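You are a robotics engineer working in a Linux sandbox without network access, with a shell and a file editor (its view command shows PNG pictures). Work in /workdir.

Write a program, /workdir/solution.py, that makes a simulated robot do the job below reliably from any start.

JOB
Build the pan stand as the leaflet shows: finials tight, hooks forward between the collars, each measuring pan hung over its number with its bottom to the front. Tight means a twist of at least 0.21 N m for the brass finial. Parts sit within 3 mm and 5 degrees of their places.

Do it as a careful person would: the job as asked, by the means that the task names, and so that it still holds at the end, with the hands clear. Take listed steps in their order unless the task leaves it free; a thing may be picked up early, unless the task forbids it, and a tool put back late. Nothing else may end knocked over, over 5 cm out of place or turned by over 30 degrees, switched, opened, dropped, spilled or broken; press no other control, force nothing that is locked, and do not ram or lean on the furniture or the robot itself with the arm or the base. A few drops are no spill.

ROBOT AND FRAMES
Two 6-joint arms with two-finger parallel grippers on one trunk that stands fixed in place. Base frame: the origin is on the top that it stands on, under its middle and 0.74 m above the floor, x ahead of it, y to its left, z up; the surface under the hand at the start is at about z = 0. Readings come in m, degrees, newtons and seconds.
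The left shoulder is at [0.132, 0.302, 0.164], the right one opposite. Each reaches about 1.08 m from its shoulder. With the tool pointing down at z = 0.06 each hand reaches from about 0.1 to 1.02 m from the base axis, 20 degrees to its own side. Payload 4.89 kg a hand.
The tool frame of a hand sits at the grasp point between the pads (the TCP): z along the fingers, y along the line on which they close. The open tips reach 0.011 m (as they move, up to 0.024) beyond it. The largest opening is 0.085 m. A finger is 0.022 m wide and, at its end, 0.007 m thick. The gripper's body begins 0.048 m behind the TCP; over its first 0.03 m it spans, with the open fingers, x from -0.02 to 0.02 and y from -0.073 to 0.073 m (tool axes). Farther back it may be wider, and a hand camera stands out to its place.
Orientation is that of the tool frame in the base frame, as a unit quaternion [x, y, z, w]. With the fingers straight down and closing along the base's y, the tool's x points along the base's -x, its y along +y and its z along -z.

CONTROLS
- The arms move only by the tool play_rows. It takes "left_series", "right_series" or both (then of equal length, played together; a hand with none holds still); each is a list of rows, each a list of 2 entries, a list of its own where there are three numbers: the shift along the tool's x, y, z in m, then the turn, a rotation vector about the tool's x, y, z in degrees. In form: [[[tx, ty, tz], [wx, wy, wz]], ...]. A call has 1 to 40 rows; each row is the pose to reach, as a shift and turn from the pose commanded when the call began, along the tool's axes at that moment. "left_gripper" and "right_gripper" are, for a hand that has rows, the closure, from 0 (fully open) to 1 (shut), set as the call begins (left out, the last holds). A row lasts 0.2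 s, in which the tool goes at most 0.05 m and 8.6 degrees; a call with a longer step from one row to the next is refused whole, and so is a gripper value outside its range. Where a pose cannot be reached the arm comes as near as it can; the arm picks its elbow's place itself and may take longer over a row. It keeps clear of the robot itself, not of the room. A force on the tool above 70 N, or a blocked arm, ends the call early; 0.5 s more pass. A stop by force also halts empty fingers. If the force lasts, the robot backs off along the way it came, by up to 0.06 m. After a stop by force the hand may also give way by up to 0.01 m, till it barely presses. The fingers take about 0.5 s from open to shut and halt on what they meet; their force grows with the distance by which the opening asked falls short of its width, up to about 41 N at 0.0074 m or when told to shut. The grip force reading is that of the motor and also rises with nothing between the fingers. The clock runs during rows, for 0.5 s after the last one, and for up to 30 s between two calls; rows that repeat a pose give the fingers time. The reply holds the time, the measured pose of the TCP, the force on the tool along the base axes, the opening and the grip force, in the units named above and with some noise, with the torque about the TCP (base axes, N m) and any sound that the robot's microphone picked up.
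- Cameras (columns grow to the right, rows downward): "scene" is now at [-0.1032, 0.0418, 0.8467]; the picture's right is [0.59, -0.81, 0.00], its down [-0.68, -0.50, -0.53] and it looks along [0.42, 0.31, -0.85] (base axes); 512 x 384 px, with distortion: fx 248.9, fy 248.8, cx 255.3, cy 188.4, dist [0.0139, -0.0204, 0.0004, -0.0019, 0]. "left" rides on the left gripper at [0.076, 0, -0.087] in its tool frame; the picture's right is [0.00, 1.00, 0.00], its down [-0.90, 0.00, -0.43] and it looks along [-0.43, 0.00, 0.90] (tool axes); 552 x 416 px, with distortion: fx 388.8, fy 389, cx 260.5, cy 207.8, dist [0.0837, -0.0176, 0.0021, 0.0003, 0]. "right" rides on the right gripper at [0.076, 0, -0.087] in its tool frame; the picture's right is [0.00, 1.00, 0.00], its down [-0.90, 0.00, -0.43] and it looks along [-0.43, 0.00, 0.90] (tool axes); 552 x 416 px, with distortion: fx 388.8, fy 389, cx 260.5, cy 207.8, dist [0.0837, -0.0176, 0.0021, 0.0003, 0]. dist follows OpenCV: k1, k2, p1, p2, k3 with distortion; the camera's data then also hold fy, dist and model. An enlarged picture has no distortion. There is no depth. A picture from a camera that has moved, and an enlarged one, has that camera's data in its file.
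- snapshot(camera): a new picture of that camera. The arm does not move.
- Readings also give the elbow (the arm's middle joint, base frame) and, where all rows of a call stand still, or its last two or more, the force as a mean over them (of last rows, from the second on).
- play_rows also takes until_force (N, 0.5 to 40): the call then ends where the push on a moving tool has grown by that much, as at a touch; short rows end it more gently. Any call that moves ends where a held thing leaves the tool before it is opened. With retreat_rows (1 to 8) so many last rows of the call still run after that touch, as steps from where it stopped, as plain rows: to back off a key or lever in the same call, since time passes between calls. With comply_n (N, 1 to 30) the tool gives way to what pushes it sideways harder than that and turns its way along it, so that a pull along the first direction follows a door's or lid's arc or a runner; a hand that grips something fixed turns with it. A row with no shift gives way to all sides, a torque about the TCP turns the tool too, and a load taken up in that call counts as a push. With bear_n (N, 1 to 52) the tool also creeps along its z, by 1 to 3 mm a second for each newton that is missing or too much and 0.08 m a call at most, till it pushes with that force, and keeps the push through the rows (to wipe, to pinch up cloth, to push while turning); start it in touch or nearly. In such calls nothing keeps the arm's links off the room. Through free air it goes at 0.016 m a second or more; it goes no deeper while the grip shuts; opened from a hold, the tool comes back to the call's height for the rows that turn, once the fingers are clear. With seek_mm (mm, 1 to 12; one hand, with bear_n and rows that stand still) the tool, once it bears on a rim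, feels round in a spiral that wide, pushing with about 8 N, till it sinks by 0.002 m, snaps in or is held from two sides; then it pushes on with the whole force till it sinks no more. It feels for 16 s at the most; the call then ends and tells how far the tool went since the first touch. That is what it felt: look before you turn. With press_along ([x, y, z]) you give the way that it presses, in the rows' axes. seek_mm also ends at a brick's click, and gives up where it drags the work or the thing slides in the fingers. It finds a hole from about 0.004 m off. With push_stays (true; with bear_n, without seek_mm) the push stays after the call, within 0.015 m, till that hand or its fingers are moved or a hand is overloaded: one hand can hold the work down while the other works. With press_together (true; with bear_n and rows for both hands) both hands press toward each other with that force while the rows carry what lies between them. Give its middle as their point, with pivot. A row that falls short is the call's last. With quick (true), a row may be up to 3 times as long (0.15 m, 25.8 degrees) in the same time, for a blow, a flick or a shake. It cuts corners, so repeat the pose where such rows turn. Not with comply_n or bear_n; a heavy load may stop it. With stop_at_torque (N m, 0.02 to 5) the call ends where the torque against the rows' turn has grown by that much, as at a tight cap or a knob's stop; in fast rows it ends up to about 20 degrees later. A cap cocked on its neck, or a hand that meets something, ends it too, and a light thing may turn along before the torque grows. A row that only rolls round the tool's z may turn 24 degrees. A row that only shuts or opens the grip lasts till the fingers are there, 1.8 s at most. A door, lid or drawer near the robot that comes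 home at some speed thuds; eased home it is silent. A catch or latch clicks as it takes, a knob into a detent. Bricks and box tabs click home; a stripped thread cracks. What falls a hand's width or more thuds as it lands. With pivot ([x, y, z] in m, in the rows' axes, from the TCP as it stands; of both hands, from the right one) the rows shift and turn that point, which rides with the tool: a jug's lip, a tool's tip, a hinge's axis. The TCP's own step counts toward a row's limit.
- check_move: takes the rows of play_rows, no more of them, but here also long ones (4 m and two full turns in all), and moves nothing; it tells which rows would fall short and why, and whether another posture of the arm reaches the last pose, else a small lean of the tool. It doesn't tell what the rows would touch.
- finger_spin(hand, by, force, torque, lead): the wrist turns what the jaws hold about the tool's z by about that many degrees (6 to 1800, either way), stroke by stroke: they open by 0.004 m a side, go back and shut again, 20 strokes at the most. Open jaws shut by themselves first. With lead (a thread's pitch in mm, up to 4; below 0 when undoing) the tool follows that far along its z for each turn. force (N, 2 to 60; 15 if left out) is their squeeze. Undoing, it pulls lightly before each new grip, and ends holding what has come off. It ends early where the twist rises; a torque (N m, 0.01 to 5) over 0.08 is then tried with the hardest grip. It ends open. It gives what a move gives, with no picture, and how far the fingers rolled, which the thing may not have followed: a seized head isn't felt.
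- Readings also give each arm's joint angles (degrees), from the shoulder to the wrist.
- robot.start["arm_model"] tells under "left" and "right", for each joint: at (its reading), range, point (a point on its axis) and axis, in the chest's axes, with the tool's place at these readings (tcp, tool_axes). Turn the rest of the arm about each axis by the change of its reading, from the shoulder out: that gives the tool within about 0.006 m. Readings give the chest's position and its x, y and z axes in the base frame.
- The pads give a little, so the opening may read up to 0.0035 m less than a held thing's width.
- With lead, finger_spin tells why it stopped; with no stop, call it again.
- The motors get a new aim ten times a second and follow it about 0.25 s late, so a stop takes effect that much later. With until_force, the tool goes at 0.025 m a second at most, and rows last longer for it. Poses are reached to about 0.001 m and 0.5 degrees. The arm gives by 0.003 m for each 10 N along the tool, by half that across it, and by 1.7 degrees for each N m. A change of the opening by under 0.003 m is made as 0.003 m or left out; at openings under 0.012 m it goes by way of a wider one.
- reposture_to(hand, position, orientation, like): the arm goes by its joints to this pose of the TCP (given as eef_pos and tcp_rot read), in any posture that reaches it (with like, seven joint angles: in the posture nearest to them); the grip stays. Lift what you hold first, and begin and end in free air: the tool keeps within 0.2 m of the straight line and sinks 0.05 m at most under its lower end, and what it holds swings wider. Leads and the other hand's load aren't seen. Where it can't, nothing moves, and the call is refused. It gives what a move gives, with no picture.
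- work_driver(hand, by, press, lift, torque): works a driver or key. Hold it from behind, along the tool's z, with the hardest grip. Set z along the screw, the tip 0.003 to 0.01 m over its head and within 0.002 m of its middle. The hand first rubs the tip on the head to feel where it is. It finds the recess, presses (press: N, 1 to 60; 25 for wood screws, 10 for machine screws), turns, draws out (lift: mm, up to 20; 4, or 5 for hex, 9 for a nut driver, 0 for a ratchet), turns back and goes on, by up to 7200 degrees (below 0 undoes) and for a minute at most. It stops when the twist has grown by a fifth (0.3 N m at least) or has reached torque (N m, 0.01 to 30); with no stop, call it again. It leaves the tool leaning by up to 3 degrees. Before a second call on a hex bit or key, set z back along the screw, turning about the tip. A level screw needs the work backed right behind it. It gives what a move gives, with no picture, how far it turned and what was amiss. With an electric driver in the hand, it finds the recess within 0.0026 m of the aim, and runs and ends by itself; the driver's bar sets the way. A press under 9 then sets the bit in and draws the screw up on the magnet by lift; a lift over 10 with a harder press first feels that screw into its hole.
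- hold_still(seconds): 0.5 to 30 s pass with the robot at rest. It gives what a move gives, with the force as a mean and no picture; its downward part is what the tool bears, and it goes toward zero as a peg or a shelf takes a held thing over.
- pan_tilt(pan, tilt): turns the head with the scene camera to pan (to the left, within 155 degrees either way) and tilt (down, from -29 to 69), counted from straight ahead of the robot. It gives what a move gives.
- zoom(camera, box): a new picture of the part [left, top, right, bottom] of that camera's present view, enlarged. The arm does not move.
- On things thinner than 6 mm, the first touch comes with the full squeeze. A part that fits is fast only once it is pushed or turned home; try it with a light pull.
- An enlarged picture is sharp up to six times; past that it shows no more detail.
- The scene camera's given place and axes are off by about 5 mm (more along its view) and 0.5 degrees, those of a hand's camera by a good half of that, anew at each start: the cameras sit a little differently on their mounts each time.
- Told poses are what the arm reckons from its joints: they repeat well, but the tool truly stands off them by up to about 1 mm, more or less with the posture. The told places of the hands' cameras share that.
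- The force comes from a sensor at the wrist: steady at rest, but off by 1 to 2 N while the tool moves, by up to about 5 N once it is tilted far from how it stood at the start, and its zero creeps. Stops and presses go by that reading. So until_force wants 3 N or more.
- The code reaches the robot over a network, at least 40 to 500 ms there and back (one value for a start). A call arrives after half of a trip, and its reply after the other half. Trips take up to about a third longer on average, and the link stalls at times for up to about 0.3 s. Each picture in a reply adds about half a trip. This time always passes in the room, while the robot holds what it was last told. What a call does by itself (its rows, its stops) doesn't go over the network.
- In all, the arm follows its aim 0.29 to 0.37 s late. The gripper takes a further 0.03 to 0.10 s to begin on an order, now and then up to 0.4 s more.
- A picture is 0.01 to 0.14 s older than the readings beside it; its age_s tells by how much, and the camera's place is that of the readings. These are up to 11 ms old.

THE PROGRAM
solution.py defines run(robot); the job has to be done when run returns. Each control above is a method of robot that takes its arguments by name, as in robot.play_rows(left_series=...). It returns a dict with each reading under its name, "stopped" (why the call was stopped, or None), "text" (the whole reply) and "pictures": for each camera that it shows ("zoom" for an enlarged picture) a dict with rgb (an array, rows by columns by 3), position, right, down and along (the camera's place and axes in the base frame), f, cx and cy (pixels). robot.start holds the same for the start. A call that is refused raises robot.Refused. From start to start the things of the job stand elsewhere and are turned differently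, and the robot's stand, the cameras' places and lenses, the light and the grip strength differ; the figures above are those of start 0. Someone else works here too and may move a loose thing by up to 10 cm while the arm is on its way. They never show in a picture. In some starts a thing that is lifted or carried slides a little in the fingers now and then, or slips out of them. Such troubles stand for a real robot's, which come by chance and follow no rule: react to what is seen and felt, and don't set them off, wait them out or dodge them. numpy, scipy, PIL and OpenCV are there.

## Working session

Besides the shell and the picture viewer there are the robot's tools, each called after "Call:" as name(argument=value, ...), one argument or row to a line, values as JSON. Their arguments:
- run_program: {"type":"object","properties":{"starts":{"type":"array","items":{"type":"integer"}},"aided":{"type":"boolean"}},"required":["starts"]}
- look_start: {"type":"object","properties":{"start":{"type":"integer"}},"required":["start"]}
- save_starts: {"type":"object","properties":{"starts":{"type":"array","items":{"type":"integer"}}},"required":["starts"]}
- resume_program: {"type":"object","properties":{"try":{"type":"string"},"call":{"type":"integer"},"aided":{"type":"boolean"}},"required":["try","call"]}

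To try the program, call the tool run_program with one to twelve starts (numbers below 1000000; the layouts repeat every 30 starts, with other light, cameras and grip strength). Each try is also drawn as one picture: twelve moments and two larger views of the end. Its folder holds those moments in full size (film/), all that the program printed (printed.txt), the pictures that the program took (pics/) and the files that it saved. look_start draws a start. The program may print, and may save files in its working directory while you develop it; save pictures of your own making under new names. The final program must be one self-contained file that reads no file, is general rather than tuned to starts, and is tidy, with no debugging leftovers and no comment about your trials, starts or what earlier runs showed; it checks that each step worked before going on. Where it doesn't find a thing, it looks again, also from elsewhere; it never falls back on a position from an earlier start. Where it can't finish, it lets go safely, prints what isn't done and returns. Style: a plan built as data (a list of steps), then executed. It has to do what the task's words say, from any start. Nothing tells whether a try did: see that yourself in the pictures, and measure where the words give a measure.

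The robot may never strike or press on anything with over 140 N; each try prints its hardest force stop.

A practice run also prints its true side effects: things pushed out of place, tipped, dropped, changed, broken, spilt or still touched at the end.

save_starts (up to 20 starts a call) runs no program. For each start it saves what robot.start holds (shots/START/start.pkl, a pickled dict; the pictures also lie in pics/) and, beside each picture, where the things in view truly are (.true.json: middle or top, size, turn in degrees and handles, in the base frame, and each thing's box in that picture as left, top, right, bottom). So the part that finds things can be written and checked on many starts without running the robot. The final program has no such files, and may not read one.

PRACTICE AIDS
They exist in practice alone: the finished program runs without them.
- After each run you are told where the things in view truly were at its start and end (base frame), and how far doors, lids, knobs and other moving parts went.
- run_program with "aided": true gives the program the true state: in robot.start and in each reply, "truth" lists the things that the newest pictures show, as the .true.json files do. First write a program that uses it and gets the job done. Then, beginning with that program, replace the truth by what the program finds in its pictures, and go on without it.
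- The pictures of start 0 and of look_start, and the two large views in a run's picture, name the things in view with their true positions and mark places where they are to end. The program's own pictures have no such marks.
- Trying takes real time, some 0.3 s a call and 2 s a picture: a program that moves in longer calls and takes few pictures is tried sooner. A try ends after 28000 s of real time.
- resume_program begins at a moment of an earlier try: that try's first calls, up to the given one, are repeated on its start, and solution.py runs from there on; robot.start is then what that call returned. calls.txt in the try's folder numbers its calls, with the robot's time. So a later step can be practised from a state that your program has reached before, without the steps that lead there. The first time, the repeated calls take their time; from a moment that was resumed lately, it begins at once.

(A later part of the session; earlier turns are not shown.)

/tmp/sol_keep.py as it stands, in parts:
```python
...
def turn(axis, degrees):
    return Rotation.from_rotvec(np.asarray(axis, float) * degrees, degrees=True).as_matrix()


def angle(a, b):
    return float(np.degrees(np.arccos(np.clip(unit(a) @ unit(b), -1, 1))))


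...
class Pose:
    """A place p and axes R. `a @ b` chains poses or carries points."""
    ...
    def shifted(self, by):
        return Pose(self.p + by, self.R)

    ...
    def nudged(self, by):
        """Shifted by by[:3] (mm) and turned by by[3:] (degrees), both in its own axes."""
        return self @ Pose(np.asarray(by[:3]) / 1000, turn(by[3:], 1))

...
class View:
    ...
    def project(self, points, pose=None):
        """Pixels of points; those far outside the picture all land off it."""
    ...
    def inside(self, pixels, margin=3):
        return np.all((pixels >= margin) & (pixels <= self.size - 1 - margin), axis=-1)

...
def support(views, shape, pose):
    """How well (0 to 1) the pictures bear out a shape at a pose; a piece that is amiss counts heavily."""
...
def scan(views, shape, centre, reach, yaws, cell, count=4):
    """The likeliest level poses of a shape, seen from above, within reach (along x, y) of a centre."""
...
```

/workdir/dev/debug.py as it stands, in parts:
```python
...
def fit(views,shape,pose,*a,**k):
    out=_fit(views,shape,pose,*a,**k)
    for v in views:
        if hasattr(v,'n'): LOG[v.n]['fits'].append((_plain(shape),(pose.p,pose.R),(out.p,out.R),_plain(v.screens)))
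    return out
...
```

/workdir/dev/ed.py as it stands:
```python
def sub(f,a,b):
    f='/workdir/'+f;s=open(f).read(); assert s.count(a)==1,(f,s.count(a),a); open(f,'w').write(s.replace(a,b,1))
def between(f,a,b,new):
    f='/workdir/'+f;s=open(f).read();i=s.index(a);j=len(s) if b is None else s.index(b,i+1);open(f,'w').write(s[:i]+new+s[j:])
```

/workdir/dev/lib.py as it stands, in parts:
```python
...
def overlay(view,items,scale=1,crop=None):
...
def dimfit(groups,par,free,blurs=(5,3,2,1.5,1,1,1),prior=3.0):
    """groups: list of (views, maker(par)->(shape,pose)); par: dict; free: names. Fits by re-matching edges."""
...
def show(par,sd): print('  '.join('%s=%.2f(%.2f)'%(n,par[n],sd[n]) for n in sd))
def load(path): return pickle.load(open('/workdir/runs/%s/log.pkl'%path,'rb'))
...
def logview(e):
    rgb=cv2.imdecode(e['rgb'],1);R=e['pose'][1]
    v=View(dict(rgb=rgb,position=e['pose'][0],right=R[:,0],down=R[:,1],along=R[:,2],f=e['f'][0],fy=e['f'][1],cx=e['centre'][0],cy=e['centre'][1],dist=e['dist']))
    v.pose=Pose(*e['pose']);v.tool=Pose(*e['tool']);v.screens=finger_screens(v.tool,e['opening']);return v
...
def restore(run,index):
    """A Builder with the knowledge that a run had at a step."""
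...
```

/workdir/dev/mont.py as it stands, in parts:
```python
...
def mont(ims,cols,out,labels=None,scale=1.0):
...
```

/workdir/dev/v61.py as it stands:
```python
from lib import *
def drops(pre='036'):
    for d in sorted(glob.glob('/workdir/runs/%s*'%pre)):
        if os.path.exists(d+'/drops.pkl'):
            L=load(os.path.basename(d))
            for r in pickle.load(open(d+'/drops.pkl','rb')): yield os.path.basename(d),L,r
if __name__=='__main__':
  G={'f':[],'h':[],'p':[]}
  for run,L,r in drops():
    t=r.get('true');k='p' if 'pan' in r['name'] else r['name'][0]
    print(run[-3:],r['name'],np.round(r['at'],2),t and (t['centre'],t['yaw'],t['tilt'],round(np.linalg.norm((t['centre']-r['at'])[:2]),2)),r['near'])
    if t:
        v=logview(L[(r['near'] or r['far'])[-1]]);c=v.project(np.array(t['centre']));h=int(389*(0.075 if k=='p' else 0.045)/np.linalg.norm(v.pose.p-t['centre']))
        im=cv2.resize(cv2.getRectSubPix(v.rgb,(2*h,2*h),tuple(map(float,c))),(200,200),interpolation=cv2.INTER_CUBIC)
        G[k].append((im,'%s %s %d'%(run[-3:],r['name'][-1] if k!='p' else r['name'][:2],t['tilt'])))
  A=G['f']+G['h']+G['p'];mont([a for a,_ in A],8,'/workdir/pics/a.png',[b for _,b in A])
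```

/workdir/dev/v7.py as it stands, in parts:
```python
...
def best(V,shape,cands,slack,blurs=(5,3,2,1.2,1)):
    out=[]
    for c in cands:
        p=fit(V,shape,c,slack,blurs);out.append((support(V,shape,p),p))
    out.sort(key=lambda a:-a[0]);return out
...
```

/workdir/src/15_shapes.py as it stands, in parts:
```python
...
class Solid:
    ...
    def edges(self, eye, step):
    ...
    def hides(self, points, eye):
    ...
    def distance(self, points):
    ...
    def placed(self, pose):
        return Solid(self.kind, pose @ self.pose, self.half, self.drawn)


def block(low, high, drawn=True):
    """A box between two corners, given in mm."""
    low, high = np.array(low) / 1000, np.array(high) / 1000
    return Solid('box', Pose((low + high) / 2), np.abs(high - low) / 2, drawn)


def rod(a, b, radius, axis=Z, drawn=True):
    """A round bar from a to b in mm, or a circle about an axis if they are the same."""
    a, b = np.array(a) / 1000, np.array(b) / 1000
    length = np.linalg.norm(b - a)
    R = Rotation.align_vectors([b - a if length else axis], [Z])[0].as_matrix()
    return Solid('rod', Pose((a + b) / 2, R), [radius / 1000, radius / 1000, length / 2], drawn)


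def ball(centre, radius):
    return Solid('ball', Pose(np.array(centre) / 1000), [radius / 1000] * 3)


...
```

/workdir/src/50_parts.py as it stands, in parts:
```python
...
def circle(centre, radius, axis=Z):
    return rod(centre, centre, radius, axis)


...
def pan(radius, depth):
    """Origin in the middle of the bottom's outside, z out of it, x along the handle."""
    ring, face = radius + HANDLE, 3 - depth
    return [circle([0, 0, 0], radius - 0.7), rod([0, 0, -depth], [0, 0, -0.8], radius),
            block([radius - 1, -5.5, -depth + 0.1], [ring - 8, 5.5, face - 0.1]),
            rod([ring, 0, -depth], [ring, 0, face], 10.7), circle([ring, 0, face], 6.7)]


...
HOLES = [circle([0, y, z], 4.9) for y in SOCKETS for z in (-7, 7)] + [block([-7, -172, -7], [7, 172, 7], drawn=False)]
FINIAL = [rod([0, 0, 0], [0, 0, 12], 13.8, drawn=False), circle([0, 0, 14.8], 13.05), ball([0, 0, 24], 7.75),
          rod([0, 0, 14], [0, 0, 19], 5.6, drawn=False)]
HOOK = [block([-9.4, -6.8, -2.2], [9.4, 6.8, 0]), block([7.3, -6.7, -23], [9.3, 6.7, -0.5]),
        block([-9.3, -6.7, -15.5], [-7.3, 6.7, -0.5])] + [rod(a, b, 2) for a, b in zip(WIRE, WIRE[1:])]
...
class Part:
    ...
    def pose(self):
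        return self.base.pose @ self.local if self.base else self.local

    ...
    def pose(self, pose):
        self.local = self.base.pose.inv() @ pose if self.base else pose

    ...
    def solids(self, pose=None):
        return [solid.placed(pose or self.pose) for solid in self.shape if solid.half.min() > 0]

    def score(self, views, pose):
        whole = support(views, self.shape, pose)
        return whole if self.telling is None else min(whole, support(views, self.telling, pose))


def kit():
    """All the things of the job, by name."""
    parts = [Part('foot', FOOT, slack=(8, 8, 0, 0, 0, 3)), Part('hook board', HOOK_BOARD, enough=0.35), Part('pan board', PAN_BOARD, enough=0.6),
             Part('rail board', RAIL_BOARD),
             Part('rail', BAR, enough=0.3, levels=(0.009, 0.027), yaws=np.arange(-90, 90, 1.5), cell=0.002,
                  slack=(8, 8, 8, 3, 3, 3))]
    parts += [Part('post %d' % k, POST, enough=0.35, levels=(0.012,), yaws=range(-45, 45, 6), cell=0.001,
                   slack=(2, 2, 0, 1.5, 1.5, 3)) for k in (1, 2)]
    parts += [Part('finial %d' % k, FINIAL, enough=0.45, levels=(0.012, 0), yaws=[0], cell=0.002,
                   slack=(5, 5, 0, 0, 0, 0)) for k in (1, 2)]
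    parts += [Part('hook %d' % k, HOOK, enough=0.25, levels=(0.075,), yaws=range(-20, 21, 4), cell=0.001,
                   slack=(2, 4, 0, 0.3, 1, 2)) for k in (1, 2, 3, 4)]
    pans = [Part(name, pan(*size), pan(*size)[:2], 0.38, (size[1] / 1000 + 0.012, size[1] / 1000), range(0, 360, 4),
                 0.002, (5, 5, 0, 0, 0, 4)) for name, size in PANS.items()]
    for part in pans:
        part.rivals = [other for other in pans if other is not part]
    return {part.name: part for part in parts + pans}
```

View /workdir/pics/a.png

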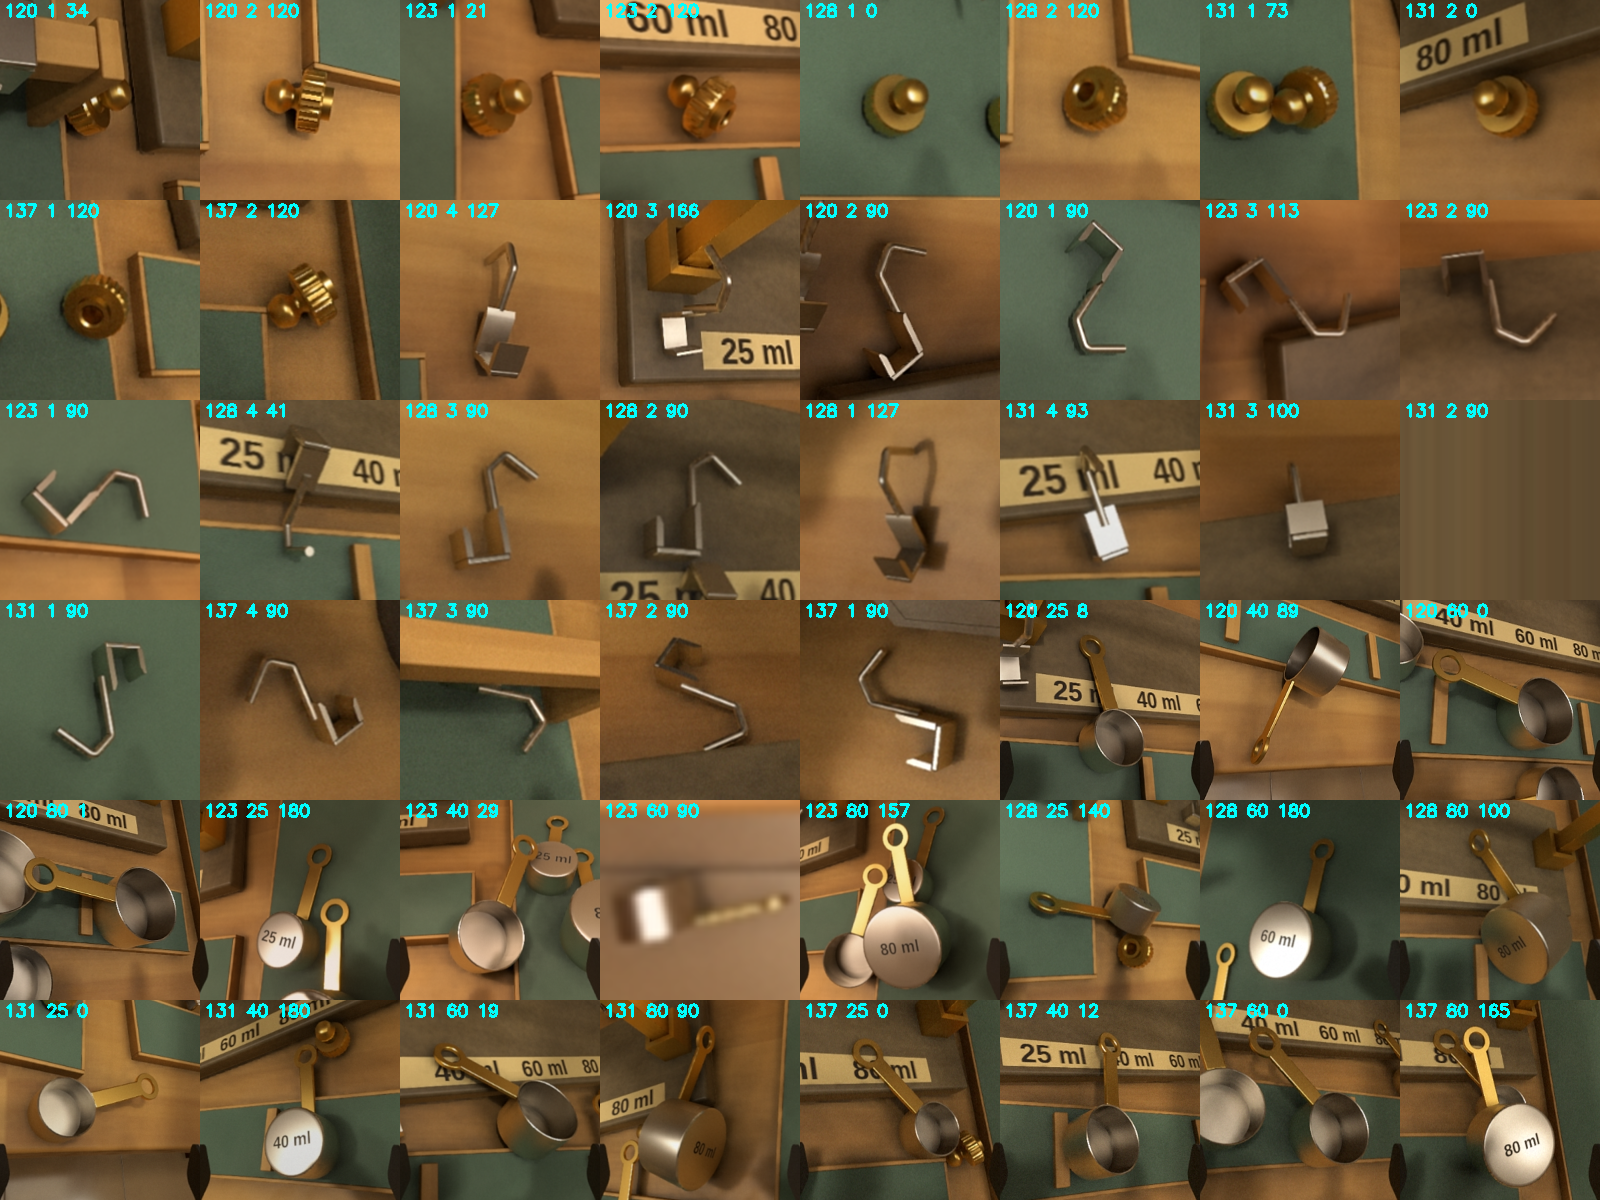

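```bash
cd /workdir/dev && cat > v62.py <<'E'
from v61 import *
D=[(run,L,r) for run,L,r in drops() if r['name'][0]=='f' and r['true']['tilt']==120]
def shape(p): return [rod([0,0,p['lo']],[0,0,p['hi']],p['r']),rod([0,0,0],[0,0,p['lo']+0.2],p['boss']),circle([0,0,0],p['hole']),ball([0,0,24],7.75),rod([0,0,14],[0,0,19],p['neck'],drawn=False)]
par=dict(lo=3.5,hi=14,r=13.7,boss=8,hole=4.5,neck=5);ims=[];G=[]
for run,L,r in D:
    V=[logview(L[n]) for n in r['near']];c=np.array(r['true']['centre']);best=None
    for yaw in range(0,360,20):
        R=turn(Z,yaw)@turn(Y,120);g=Pose(c-R@[0,0,0.0155],R)
        p=fit(V,shape(par),g,(2,2,1,0.5,0.5,8),spreads=(0.6,0,0));s=support(V,shape(par),p)
        if best is None or s>best[0]: best=(s,p)
    print(run,best[0],best[1],r['true']['size']);G.append((V,best[1]))
free=['lo','hi','r','boss','hole']
for k in range(len(G)):
    for a in 'xyzuv': par[a+str(k)]=0;free.append(a+str(k))
mk=lambda k:(lambda p:(shape(p),G[k][1].nudged([p['x%d'%k],p['y%d'%k],p['z%d'%k],p['u%d'%k],p['v%d'%k],0])))
par,sd=dimfit([(G[k][0],mk(k)) for k in range(len(G))],par,free,blurs=(3,2,1.5,1,1))
show(par,{k:sd[k] for k in free[:5]})
for k,(V,_) in enumerate(G):
    for v in V: ims.append(overlay(v,[mk(k)(par)],3,(260,260)))
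    print(support(V,*mk(k)(par)),mk(k)(par)[1].p, angle(mk(k)(par)[1].R[:,2],Z))
mont(ims,5,'/workdir/pics/a.png')
E
python3 v62.py
```

```text
036_start120 0.5041401355631457 [513.6 236.9  18. ] mm [ 72.01  59.84 179.95] deg [0.028, 0.027, 0.03]
036_start123 0.4413308308054848 [418.  568.4  18.2] mm [ 43.35  59.94 179.98] deg [0.028, 0.027, 0.03]
036_start128 0.3908176043889823 [509.9 201.3  17.6] mm [-103.23   60.18 -179.99] deg [0.028, 0.027, 0.03]
036_start137 0.3231697726058268 [482.5 234.   29.8] mm [ -41.04   60.01 -180.  ] deg [0.028, 0.027, 0.03]
036_start137 0.3174188033905362 [424.7 679.2  18.4] mm [121.23  59.92 179.99] deg [0.028, 0.027, 0.03]
lo=3.99(0.10)  hi=14.07(0.12)  r=13.19(0.07)  boss=7.47(0.12)  hole=5.47(0.13)
0.5653954282872089 [0.513 0.237 0.018] 119.87591589259354
0.4962120346854225 [0.418 0.568 0.018] 119.34105560770416
0.41793058715794446 [0.51  0.201 0.018] 118.89545705439141
0.37330324366199813 [0.482 0.234 0.031] 119.16333181553802
0.36624595260309434 [0.425 0.68  0.018] 120.16836373213445
```

View /workdir/pics/a.png

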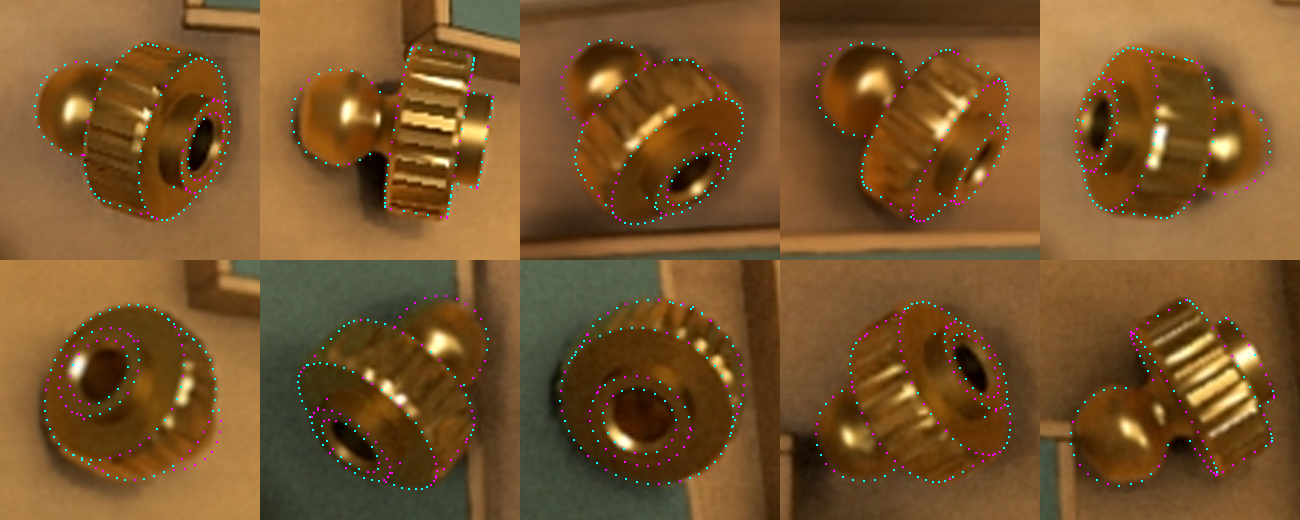

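```bash
cd /workdir/dev && cat > v63.py <<'E'
from v61 import *
def shape(p): return [rod([0,0,p['lo']],[0,0,p['hi']],p['r']),ball([0,0,p['bz']],p['br']),rod([0,0,0],[0,0,p['lo']+0.2],p['boss']),circle([0,0,0],p['hole']),rod([0,0,14],[0,0,19],5,drawn=False)]
par=dict(lo=4.5,hi=14.4,r=13.25,boss=7.5,hole=4,bz=23.4,br=7.7)
G=[]
for d in sorted(glob.glob('/workdir/runs/035*'))[:8]:
    L=load(os.path.basename(d))
    for step in('finial 1','finial 2'):
        ns=[n for n,e in enumerate(L) if e['step']==step and e['held'] is None and e['fits'] and len(e['fits'][-1][0])==4 and e['fits'][-1][2][0][2]<0.05]
        G.append(([logview(L[n]) for n in ns[-2:]],Pose(*L[ns[-1]]['fits'][-1][2])))
free=['lo','hi','r','bz','br']
for k in range(len(G)):
    for a in 'xy': par[a+str(k)]=0;free.append(a+str(k))
mk=lambda k:(lambda p:(shape(p),G[k][1].nudged([p['x%d'%k],p['y%d'%k],0,0,0,0])))
par,sd=dimfit([(G[k][0],mk(k)) for k in range(len(G))],par,free,blurs=(2,1.5,1,1))
show(par,{k:sd[k] for k in free[:5]})
print(np.round([[support(V,FINIAL,p),support(V,*mk(k)(par)),par['x%d'%k],par['y%d'%k]] for k,(V,p) in enumerate(G)],2).T)
mont([overlay(G[k][0][-1],[mk(k)(par)],3,(300,300)) for k in (0,3,6,9)],4,'/workdir/pics/a.png')
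E
python3 v63.py
```

```text
lo=4.28(0.40)  hi=14.71(0.34)  r=13.07(0.03)  bz=23.74(0.31)  br=7.72(0.03)
[[ 0.83  0.85  0.75  0.78  0.78  0.77  0.77  0.83  0.72  0.74  0.82  0.82  0.79  0.77  0.81  0.82]
 [ 0.73  0.75  0.66  0.67  0.68  0.65  0.67  0.71  0.63  0.64  0.71  0.72  0.68  0.65  0.71  0.71]
 [ 0.08  0.09  0.07  0.08  0.09  0.09  0.11  0.11  0.09  0.11  0.08  0.09  0.08  0.09  0.09  0.09]
 [ 0.01  0.   -0.01  0.01  0.   -0.01  0.   -0.01  0.01 -0.    0.01  0.   -0.01 -0.    0.    0.  ]]
```

View /workdir/pics/a.png

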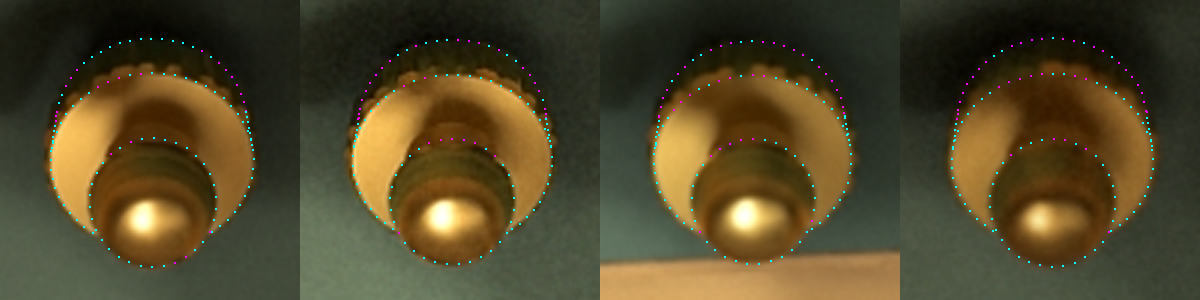

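```bash
cd /workdir && cat > dev/e3.py <<'E'
from ed import *
f='src/50_parts.py'
between(f,'FINIAL = [','HOOK = [','''FINIAL = [rod([0, 0, 4.3], [0, 0, 14.6], 13.1), ball([0, 0, 23.7], 7.7), rod([0, 0, 0], [0, 0, 4.5], 7.5), circle([0, 0, 0], 4),
          rod([0, 0, 14], [0, 0, 19], 5, drawn=False)]
''')
sub(f,"circle([ring, 0, face], 6.7)]","circle([ring, 0, face], 6.7), circle([ring, 0, -depth], 6.7)]")
E
cd dev && PYTHONPATH=. python3 e3.py && cat > v64.py <<'E'
from v61 import *
def skin(shape):
    return np.vstack([s.edges(np.array([50,0.3,0.]),0.002) for s in shape])[:,:3]
def resting(shape,R):
    pts=skin([s.placed(Pose(R=R)) for s in shape]);lo,hi=pts.min(0),pts.max(0)
    return Pose([-(lo[0]+hi[0])/2,-(lo[1]+hi[1])/2,-lo[2]],R)
LIES={'f':[turn(Y,0),turn(Y,120)],'h':[turn(X,90),turn(X,-90),turn(Y,127),turn(Y,-90),turn(Y,-56)],'p':[turn(Y,0),turn(X,180),turn(Y,10)@turn(X,90),turn(Y,10)@turn(X,-90)]}
def kind(n): return 'p' if 'pan' in n else n[0]
def middle(part):
    p=skin(part.shape);return (p.min(0)+p.max(0))/2
def floor(b,p):
    h=0
    for n,z in(('hook board',0.012),('pan board',0.012),('rail board',0.012),('foot',0.0215)):
        if b.parts[n].solids()[0].distance(np.array([*p[:2],0.006]))<0: h=z
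    return h
def cands(b,part,views,centre,reach,cell,count,slack):
    out=[];mid=middle(part);eye=views[0].pose.p
    for j,R in enumerate(LIES[kind(part.name)]):
        lie=resting(part.shape,R);sh=[s.placed(lie) for s in part.shape]
        for g in scan(views[:1],sh,[*centre[:2],0.011],reach,[0] if kind(part.name)=='f' and j==0 else list(range(0,360,6)),cell,count):
            g=g@lie;m=g@mid;g=g.shifted((m-eye)/(m-eye)[2]*(floor(b,m)-0.011))
            for sl,sp in slack: g=fit(views,part.shape,g,sl,spreads=sp,frame=Pose(g@mid))
            out.append((part.score(views,g),j,g))
    return sorted(out,key=lambda t:-t[0])
def screens(b,v,part):
    v.screens=v.screens+[s for n in('post 1','post 2','rail') for s in b.parts[n].solids()]+b.parts['hook board'].solids()[1:2]
if __name__=='__main__':
  ALL=list(drops())
  for run,L,r in ALL:
    t=r.get('true')
    if not t or t['centre'][2]<0 or kind(r['name']) not in sys.argv[1]: continue
    b=restore(run,11);part=b.parts[r['name']];c=np.array(t['centre']);mid=middle(part);t0=time.time();txt=''
    for n in r['far']:
        v=logview(L[n]);screens(b,v,part);px=v.project(c)
        others=[np.array(x['centre']) for x in L[n]['truth'] if x['name']==t['name'] and np.linalg.norm(np.array(x['centre'])-c)>0.015]
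        look=v.pose.p-v.pose.R[:,2]*v.pose.p[2]/v.pose.R[2,2]
        C=[x for x in cands(b,part,[v],look,(0.22,0.26),0.002,4,[((3,3,0,6,6,4),(0.5,0,0))]) if all(np.linalg.norm((x[2]@mid-o)[:2])>0.03 for o in others)]
        ok=[np.linalg.norm((x[2]@mid-c)[:2])<0.025 for x in C]
        txt+=' | %s %.2f/%.2f'%('in ' if v.inside(px,15) and not any(s.hides(c[None],v.pose.p)[0] for s in v.screens) else 'out',max([x[0] for x,o in zip(C,ok) if o]+[0]),max([x[0] for x,o in zip(C,ok) if not o]+[0]))
    print(run[-3:],r['name'],t['tilt'],txt,'%.0fs'%(time.time()-t0),flush=True)
E
export OMP_NUM_THREADS=1 OPENBLAS_NUM_THREADS=1; nproc; (python3 v64.py fp > /tmp/a.txt 2>&1 & python3 v64.py h > /tmp/b.txt 2>&1; wait); cat /tmp/a.txt /tmp/b.txt
```

```text
1
120 finial 1 34  | in  0.39/0.46 | out 0.00/0.46 | in  0.00/0.53 2s
120 finial 2 120  | in  0.63/0.46 | out 0.00/0.45 | in  0.54/0.38 2s
120 25 ml pan 8  | in  0.57/0.56 | in  0.47/0.55 | in  0.47/0.69 7s
120 40 ml pan 89  | in  0.31/0.36 | in  0.00/0.64 | in  0.26/0.60 8s
120 60 ml pan 0  | in  0.87/0.55 | out 0.00/0.65 | in  0.58/0.55 7s
120 80 ml pan 1  | in  0.81/0.62 | in  0.74/0.61 | in  0.58/0.58 9s
123 finial 1 21  | in  0.72/0.44 | in  0.66/0.44 | in  0.45/0.37 2s
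123 finial 2 120  | in  0.47/0.43 | out 0.00/0.45 | in  0.42/0.48 2s
123 25 ml pan 180  | in  0.79/0.66 | in  0.67/0.65 | in  0.69/0.64 7s
123 40 ml pan 29  | in  0.58/0.50 | in  0.55/0.58 | in  0.29/0.64 8s
123 80 ml pan 157  | in  0.49/0.65 | in  0.40/0.60 | in  0.32/0.58 10s
128 finial 1 0  | in  0.94/0.28 | out 0.45/0.35 | in  0.86/0.53 2s
128 finial 2 120  | in  0.41/0.38 | in  0.45/0.35 | in  0.50/0.39 2s
128 25 ml pan 140  | in  0.32/0.57 | out 0.00/0.54 | in  0.30/0.54 7s
128 60 ml pan 180  | in  0.78/0.59 | in  0.67/0.78 | in  0.68/0.61 8s
128 80 ml pan 100  | in  0.24/0.51 | in  0.00/0.57 | in  0.26/0.49 9s
131 finial 1 73  | in  0.35/0.43 | out 0.00/0.42 | in  0.30/0.47 2s
131 finial 2 0  | in  0.84/0.37 | in  0.71/0.39 | in  0.74/0.42 2s
131 25 ml pan 0  | in  0.59/0.66 | out 0.00/0.55 | in  0.68/0.61 8s
131 40 ml pan 180  | in  0.78/0.70 | in  0.76/0.68 | in  0.74/0.64 9s
131 60 ml pan 19  | in  0.00/0.64 | out 0.00/0.68 | in  0.50/0.61 8s
131 80 ml pan 90  | in  0.00/0.53 | in  0.00/0.74 | in  0.00/0.56 10s
137 finial 1 120  | in  0.29/0.37 | out 0.00/0.49 | in  0.40/0.44 2s
137 finial 2 120  | in  0.27/0.35 | in  0.35/0.42 | in  0.00/0.48 2s
137 25 ml pan 0  | in  0.51/0.51 | in  0.57/0.50 | out 0.00/0.62 7s
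137 40 ml pan 12  | in  0.47/0.56 | out 0.00/0.56 | in  0.42/0.59 8s
137 60 ml pan 0  | in  0.82/0.51 | out 0.00/0.56 | in  0.53/0.56 8s
137 80 ml pan 165  | in  0.65/0.56 | in  0.47/0.53 | in  0.51/0.46 10s
120 hook 4 127  | out 0.00/0.65 | out 0.00/0.60 | out 0.00/0.38 6s
120 hook 3 166  | in  0.00/0.65 | out 0.00/0.67 | in  0.00/0.67 6s
120 hook 2 90  | out 0.00/0.65 | out 0.00/0.72 | out 0.00/0.64 6s
120 hook 1 90  | in  0.66/0.47 | in  0.62/0.71 | in  0.62/0.55 6s
123 hook 3 113  | out 0.00/0.40 | out 0.00/0.49 | out 0.00/0.56 6s
123 hook 2 90  | in  0.59/0.44 | in  0.55/0.66 | in  0.41/0.37 6s
123 hook 1 90  | in  0.67/0.61 | out 0.00/0.51 | in  0.68/0.47 6s
128 hook 4 41  | in  0.00/0.50 | in  0.00/0.48 | in  0.00/0.49 7s
128 hook 3 90  | out 0.00/0.37 | out 0.00/0.58 | out 0.00/0.56 7s
128 hook 2 90  | in  0.64/0.48 | in  0.50/0.59 | in  0.50/0.64 7s
128 hook 1 127  | out 0.00/0.44 | out 0.00/0.48 | out 0.00/0.54 7s
131 hook 4 93  | in  0.35/0.43 | in  0.00/0.47 | in  0.26/0.42 7s
131 hook 3 100  | out 0.00/0.58 | out 0.00/0.42 | out 0.00/0.55 7s
131 hook 2 90  | out 0.00/0.46 | out 0.00/0.61 | out 0.00/0.44 7s
131 hook 1 90  | in  0.62/0.55 | out 0.00/0.53 | in  0.70/0.53 7s
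137 hook 4 90  | out 0.00/0.59 | out 0.00/0.51 | out 0.00/0.23 7s
137 hook 3 90  | in  0.57/0.56 | out 0.00/0.50 | in  0.55/0.51 7s
137 hook 2 90  | out 0.00/0.39 | out 0.00/0.57 | out 0.00/0.55 7s
137 hook 1 90  | out 0.00/0.39 | out 0.00/0.47 | out 0.00/0.59 7s
```

```bash
cd /workdir/dev && cat > v65.py <<'E'
from v64 import *
ims=[];lab=[]
for run,L,r in drops():
    t=r.get('true')
    if not t or t['centre'][2]<0 or kind(r['name']) not in sys.argv[1] or len(r['near'])<2: continue
    b=restore(run,11);part=b.parts[r['name']];c=np.array(t['centre']);mid=middle(part);t0=time.time()
    V=[logview(L[n]) for n in r['near']]
    for v in V: screens(b,v,part)
    C=cands(b,part,V,c+[0.006,-0.005,0],0.025,0.002 if kind(part.name)=='p' else 0.0015,3,[((4,4,5,12,12,6),(1,0.4)),((3,3,3,6,6,4),(0.5,0,0))])
    s,j,p=C[0];tilt=angle(p.R[:,2],Z);tilt=180-tilt if kind(part.name)=='p' else tilt
    good=lambda p:np.linalg.norm(p@mid-c)<0.005 and abs((180-angle(p.R[:,2],Z) if kind(part.name)=='p' else angle(p.R[:,2],Z))-t['tilt'])<8
    print(run[-3:],r['name'],'tilt',t['tilt'],'%.0f'%tilt,'lie',j,'err',np.round((p@mid-c)*1000,1),'OK ' if good(p) else 'BAD','%.2f / wrong %.2f'%(s,max([x[0] for x in C if not good(x[2])]+[0])),'%.0fs'%(time.time()-t0),flush=True)
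    if not good(p):
        for v in V: ims.append(overlay(v,[(part.shape,p)],1 if kind(part.name)=='p' else 2,(260,260)));lab.append('%s %s'%(run[-3:],r['name'][:8]))
mont(ims,6,'/workdir/pics/a.png',lab)
E
export OMP_NUM_THREADS=1 OPENBLAS_NUM_THREADS=1; python3 v65.py fhp
```

```text
120 finial 1 tilt 34 21 lie 0 err [-0.4  0.6 -0.5] BAD 0.39 / wrong 0.39 0s
120 finial 2 tilt 120 120 lie 1 err [-0.5 -0.9 -0.4] OK  0.53 / wrong 0.30 0s
120 hook 3 tilt 166 91 lie 3 err [ 25.6  18.5 -16. ] BAD 0.50 / wrong 0.50 1s
120 hook 1 tilt 90 88 lie 1 err [-3.3 -0.9 -2.4] OK  0.53 / wrong 0.51 1s
120 25 ml pan tilt 8 9 lie 1 err [ 0.3 -0.5  0.1] OK  0.56 / wrong 0.45 1s
120 40 ml pan tilt 89 81 lie 2 err [-16.9  -2.   -3.8] BAD 0.27 / wrong 0.27 1s
120 60 ml pan tilt 0 0 lie 1 err [ 0.6 -0.6  0.7] OK  0.57 / wrong 0.34 1s
120 80 ml pan tilt 1 1 lie 1 err [ 0.6 -0.3 -0.3] OK  0.65 / wrong 0.37 1s
123 finial 1 tilt 21 21 lie 0 err [ 0.1  0.4 -0.8] OK  0.66 / wrong 0.29 0s
123 finial 2 tilt 120 120 lie 1 err [-0.  -0.4 -0.5] OK  0.46 / wrong 0.30 0s
123 hook 3 tilt 113 90 lie 3 err [ 19.9 -40.7  -3.5] BAD 0.37 / wrong 0.37 1s
123 hook 2 tilt 90 96 lie 1 err [-1.5 -1.3  0. ] OK  0.48 / wrong 0.24 1s
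123 hook 1 tilt 90 87 lie 0 err [-0.1 -2.1 -1.5] OK  0.52 / wrong 0.34 1s
123 25 ml pan tilt 180 179 lie 0 err [ 0.1 -0.4 -1.3] OK  0.63 / wrong 0.35 1s
123 40 ml pan tilt 29 18 lie 1 err [-1.   3.5 -2.5] BAD 0.43 / wrong 0.43 1s
123 80 ml pan tilt 157 167 lie 0 err [ 11.8 -10.1 -15.4] BAD 0.27 / wrong 0.27 1s
128 finial 1 tilt 0 0 lie 0 err [0.8 0.3 0.8] OK  0.80 / wrong 0.19 0s
128 finial 2 tilt 120 124 lie 1 err [ 1.1  1.6 -0.5] OK  0.48 / wrong 0.34 0s
128 hook 4 tilt 41 130 lie 2 err [  4.4 -32.8 -20. ] BAD 0.34 / wrong 0.34 1s
128 hook 2 tilt 90 88 lie 0 err [ 2.2  1.4 -1.4] OK  0.46 / wrong 0.41 1s
128 25 ml pan tilt 140 90 lie 2 err [  2.9  13.5 -10. ] BAD 0.32 / wrong 0.32 1s
128 60 ml pan tilt 180 179 lie 0 err [ 0.1  1.2 -0.2] OK  0.59 / wrong 0.41 1s
128 80 ml pan tilt 100 84 lie 3 err [ -3.4 -14.    4.7] BAD 0.29 / wrong 0.29 1s
131 finial 1 tilt 73 1 lie 0 err [  2.  -25.5  -0.5] BAD 0.77 / wrong 0.77 0s
131 finial 2 tilt 0 0 lie 0 err [ 1.3 -0.1 -0.4] OK  0.77 / wrong 0.29 0s
131 hook 4 tilt 93 95 lie 3 err [ 2.   1.9 13.9] BAD 0.42 / wrong 0.42 1s
131 hook 3 tilt 100 69 lie 4 err [ 21.7 -11.5  17.5] BAD 0.27 / wrong 0.27 1s
131 hook 1 tilt 90 83 lie 0 err [-1.6  1.4 -5.9] BAD 0.54 / wrong 0.54 1s
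131 25 ml pan tilt 0 1 lie 1 err [ 1.3 -1.6  2.3] OK  0.67 / wrong 0.34 1s
131 40 ml pan tilt 180 178 lie 0 err [ 1.   0.3 -1.3] OK  0.64 / wrong 0.35 1s
131 60 ml pan tilt 19 161 lie 0 err [-1.4  2.2 -0.1] BAD 0.37 / wrong 0.37 1s
131 80 ml pan tilt 90 91 lie 2 err [1.8 0.4 0.8] OK  0.55 / wrong 0.23 1s
137 finial 1 tilt 120 119 lie 1 err [ 0.3 -0.3  0. ] OK  0.34 / wrong 0.30 0s
137 finial 2 tilt 120 121 lie 1 err [ 0.7  0.1 -0.5] OK  0.36 / wrong 0.23 0s
137 hook 4 tilt 90 92 lie 1 err [ 0.2  3.3 -2.2] OK  0.47 / wrong 0.27 1s
137 hook 3 tilt 90 80 lie 0 err [-2.7 -0.3  3.1] BAD 0.55 / wrong 0.55 1s
137 hook 2 tilt 90 97 lie 0 err [-2.1 -0.7  0.8] OK  0.36 / wrong 0.31 1s
137 hook 1 tilt 90 87 lie 0 err [ 1.7  1.9 -0.7] OK  0.50 / wrong 0.18 1s
137 25 ml pan tilt 0 4 lie 1 err [0.2 0.8 0.5] OK  0.46 / wrong 0.39 1s
137 40 ml pan tilt 12 9 lie 1 err [0.9 0.4 0.7] OK  0.55 / wrong 0.37 1s
137 60 ml pan tilt 0 2 lie 1 err [ 0.3 -0.4  0.9] OK  0.53 / wrong 0.36 1s
137 80 ml pan tilt 165 171 lie 0 err [  6.7   3.1 -16.3] BAD 0.27 / wrong 0.27 1s
```

View /workdir/pics/a.png

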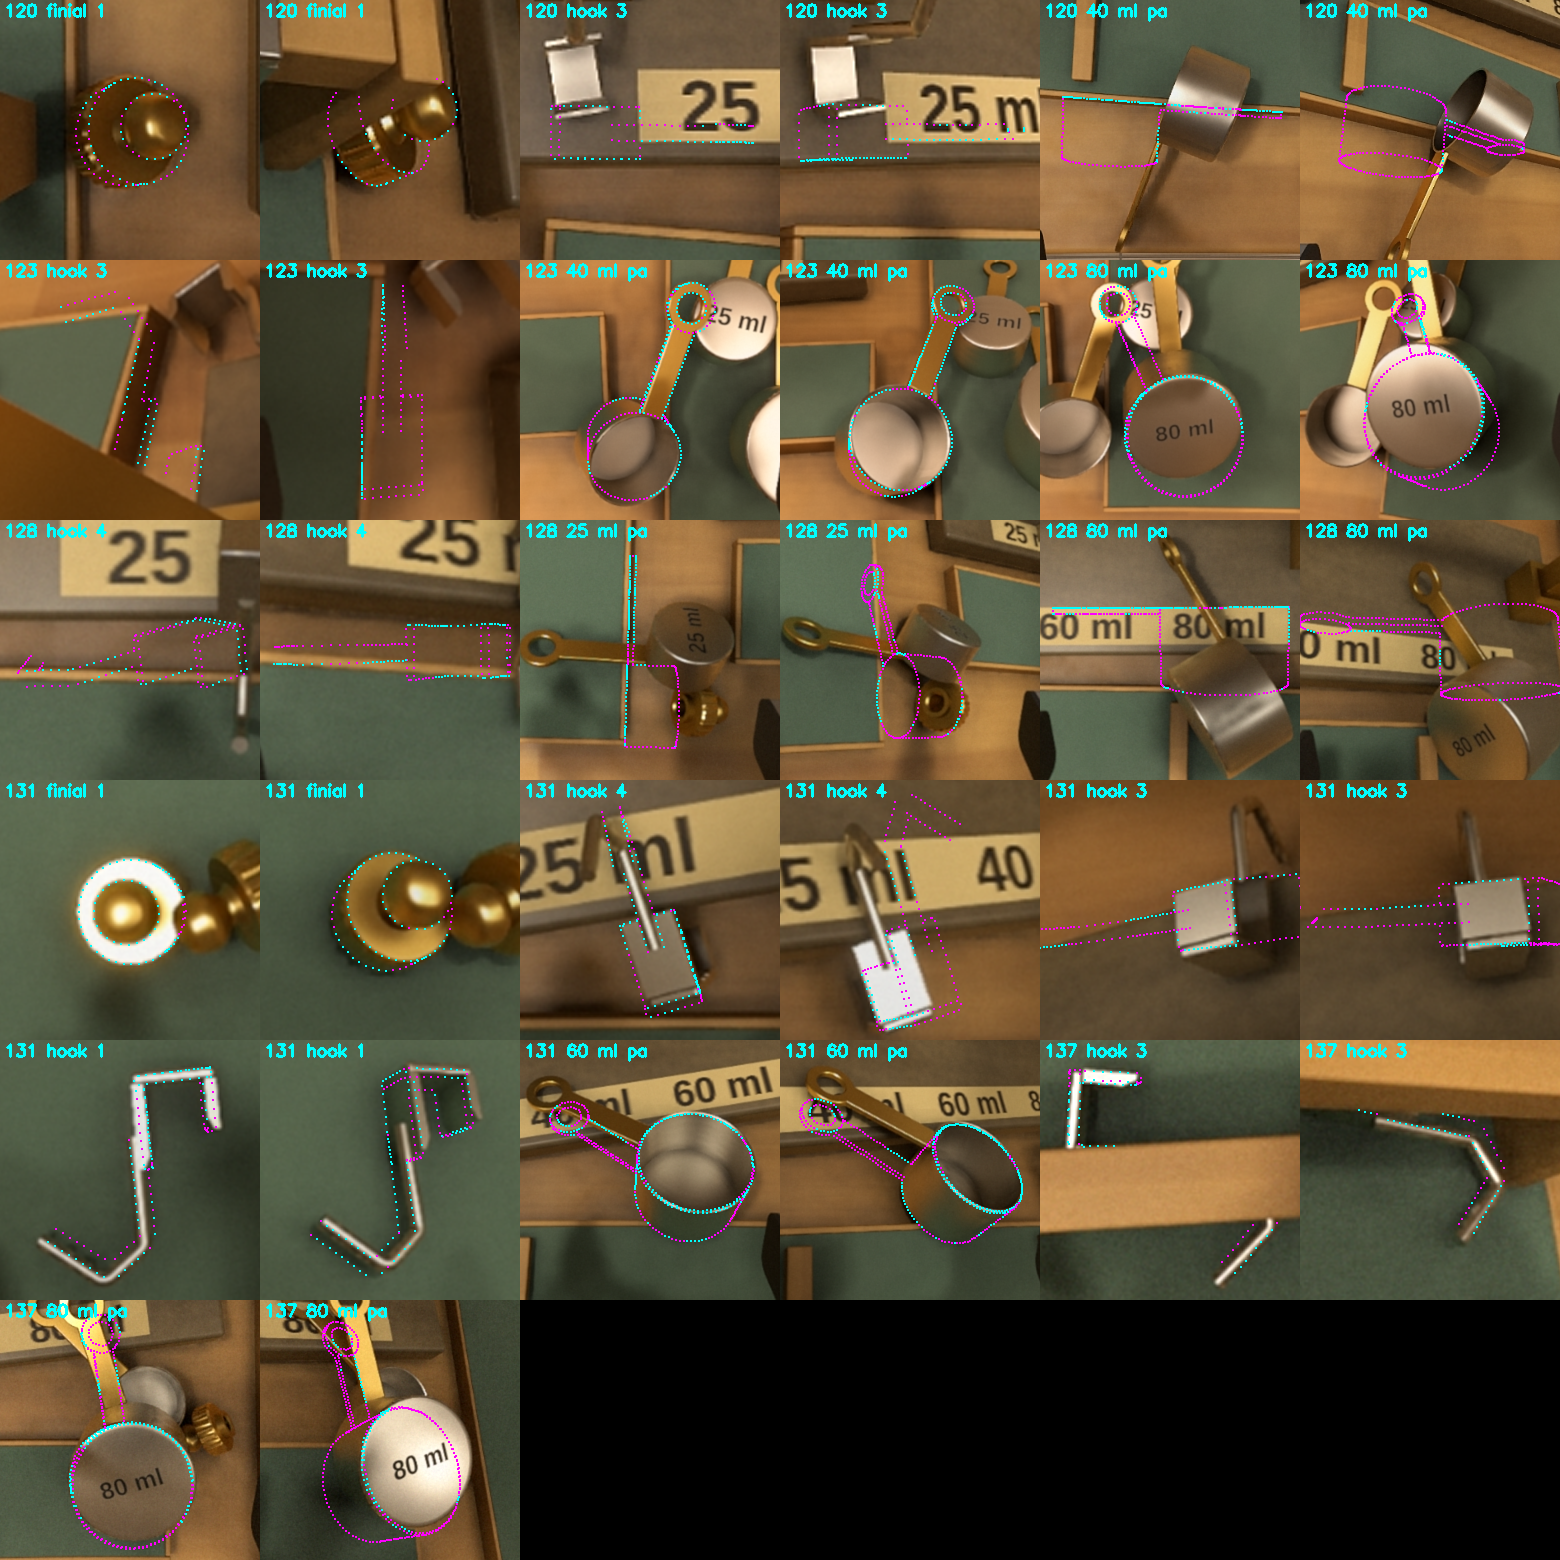

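```bash
cd /workdir/dev && cat > v66.py <<'E'
from v64 import *
def shape(p):
    W=[[p['wx'],0,p['w0']],[p['wx'],0,p['w1']],[p['x2'],0,p['z2']],[p['x3'],0,p['z3']]];h=p['h'];o=p['o'];i=p['i']
    return [block([-o,-h,-p['t']],[o,h,0]),block([i,-h+.05,p['f']],[o-.05,h-.05,-0.5]),block([-o+.05,-h+.05,p['b']],[-i,h-.05,-0.5])]+[rod(a,b,p['r']) for a,b in zip(W,W[1:])]
par=dict(wx=10.3,w0=-14.7,w1=-42,x2=21.1,z2=-49.8,x3=36.1,z3=-37.6,h=6.8,o=9.4,i=7.3,t=2.2,f=-23,b=-15.5,r=1.8);G=[]
for run,L,r in drops():
    if (run[-3:],r['name']) not in(('120','hook 1'),('123','hook 1'),('131','hook 1'),('137','hook 4'),('128','hook 2'),('137','hook 1'),('123','hook 2')): continue
    b=restore(run,11);part=b.parts[r['name']];c=np.array(r['true']['centre']);V=[logview(L[n]) for n in r['near']]
    for v in V: screens(b,v,part)
    LIES['h']=LIES['h'][:2]
    s,j,p=cands(b,part,V,c,0.02,0.0015,2,[((2,2,0,0,0,4),(0.6,0,0))])[0];G.append((V,p));print(r['true']['size'],round(s,2))
free=[k for k in par if k not in('h',)]
for k in range(len(G)):
    for a in 'xzv': par[a+'_%d'%k]=0;free.append(a+'_%d'%k)
mk=lambda k:(lambda p:(shape(p),G[k][1].nudged([p['x_%d'%k],0,p['z_%d'%k],0,p['v_%d'%k],0])))
par,sd=dimfit([(G[k][0],mk(k)) for k in range(len(G))],par,free,blurs=(4,3,2,1.5,1,1,1))
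show(par,{k:sd[k] for k in free[:13]})
print([round(support(G[k][0],*mk(k)(par)),2) for k in range(len(G))])
mont([overlay(v,[mk(k)(par)],2.5,(380,380)) for k in (0,1,4,5) for v in G[k][0]],4,'/workdir/pics/a.png')
E
python3 v66.py
```

```text
[0.014, 0.049, 0.053] 0.5
[0.014, 0.049, 0.053] 0.47
[0.014, 0.049, 0.053] 0.47
[0.014, 0.049, 0.053] 0.43
[0.014, 0.049, 0.053] 0.45
[0.014, 0.049, 0.053] 0.44
[0.014, 0.049, 0.053] 0.49
wx=10.39(0.09)  w0=-14.70(3.00)  w1=-41.48(0.16)  x2=20.75(0.19)  z2=-49.43(0.13)  x3=35.98(2.36)  z3=-37.45(1.86)  o=10.13(0.04)  i=7.28(0.04)  t=1.89(0.07)  f=-22.34(0.32)  b=-14.35(0.20)  r=0.77(0.03)
[0.67, 0.56, 0.65, 0.65, 0.68, 0.62, 0.63]
```

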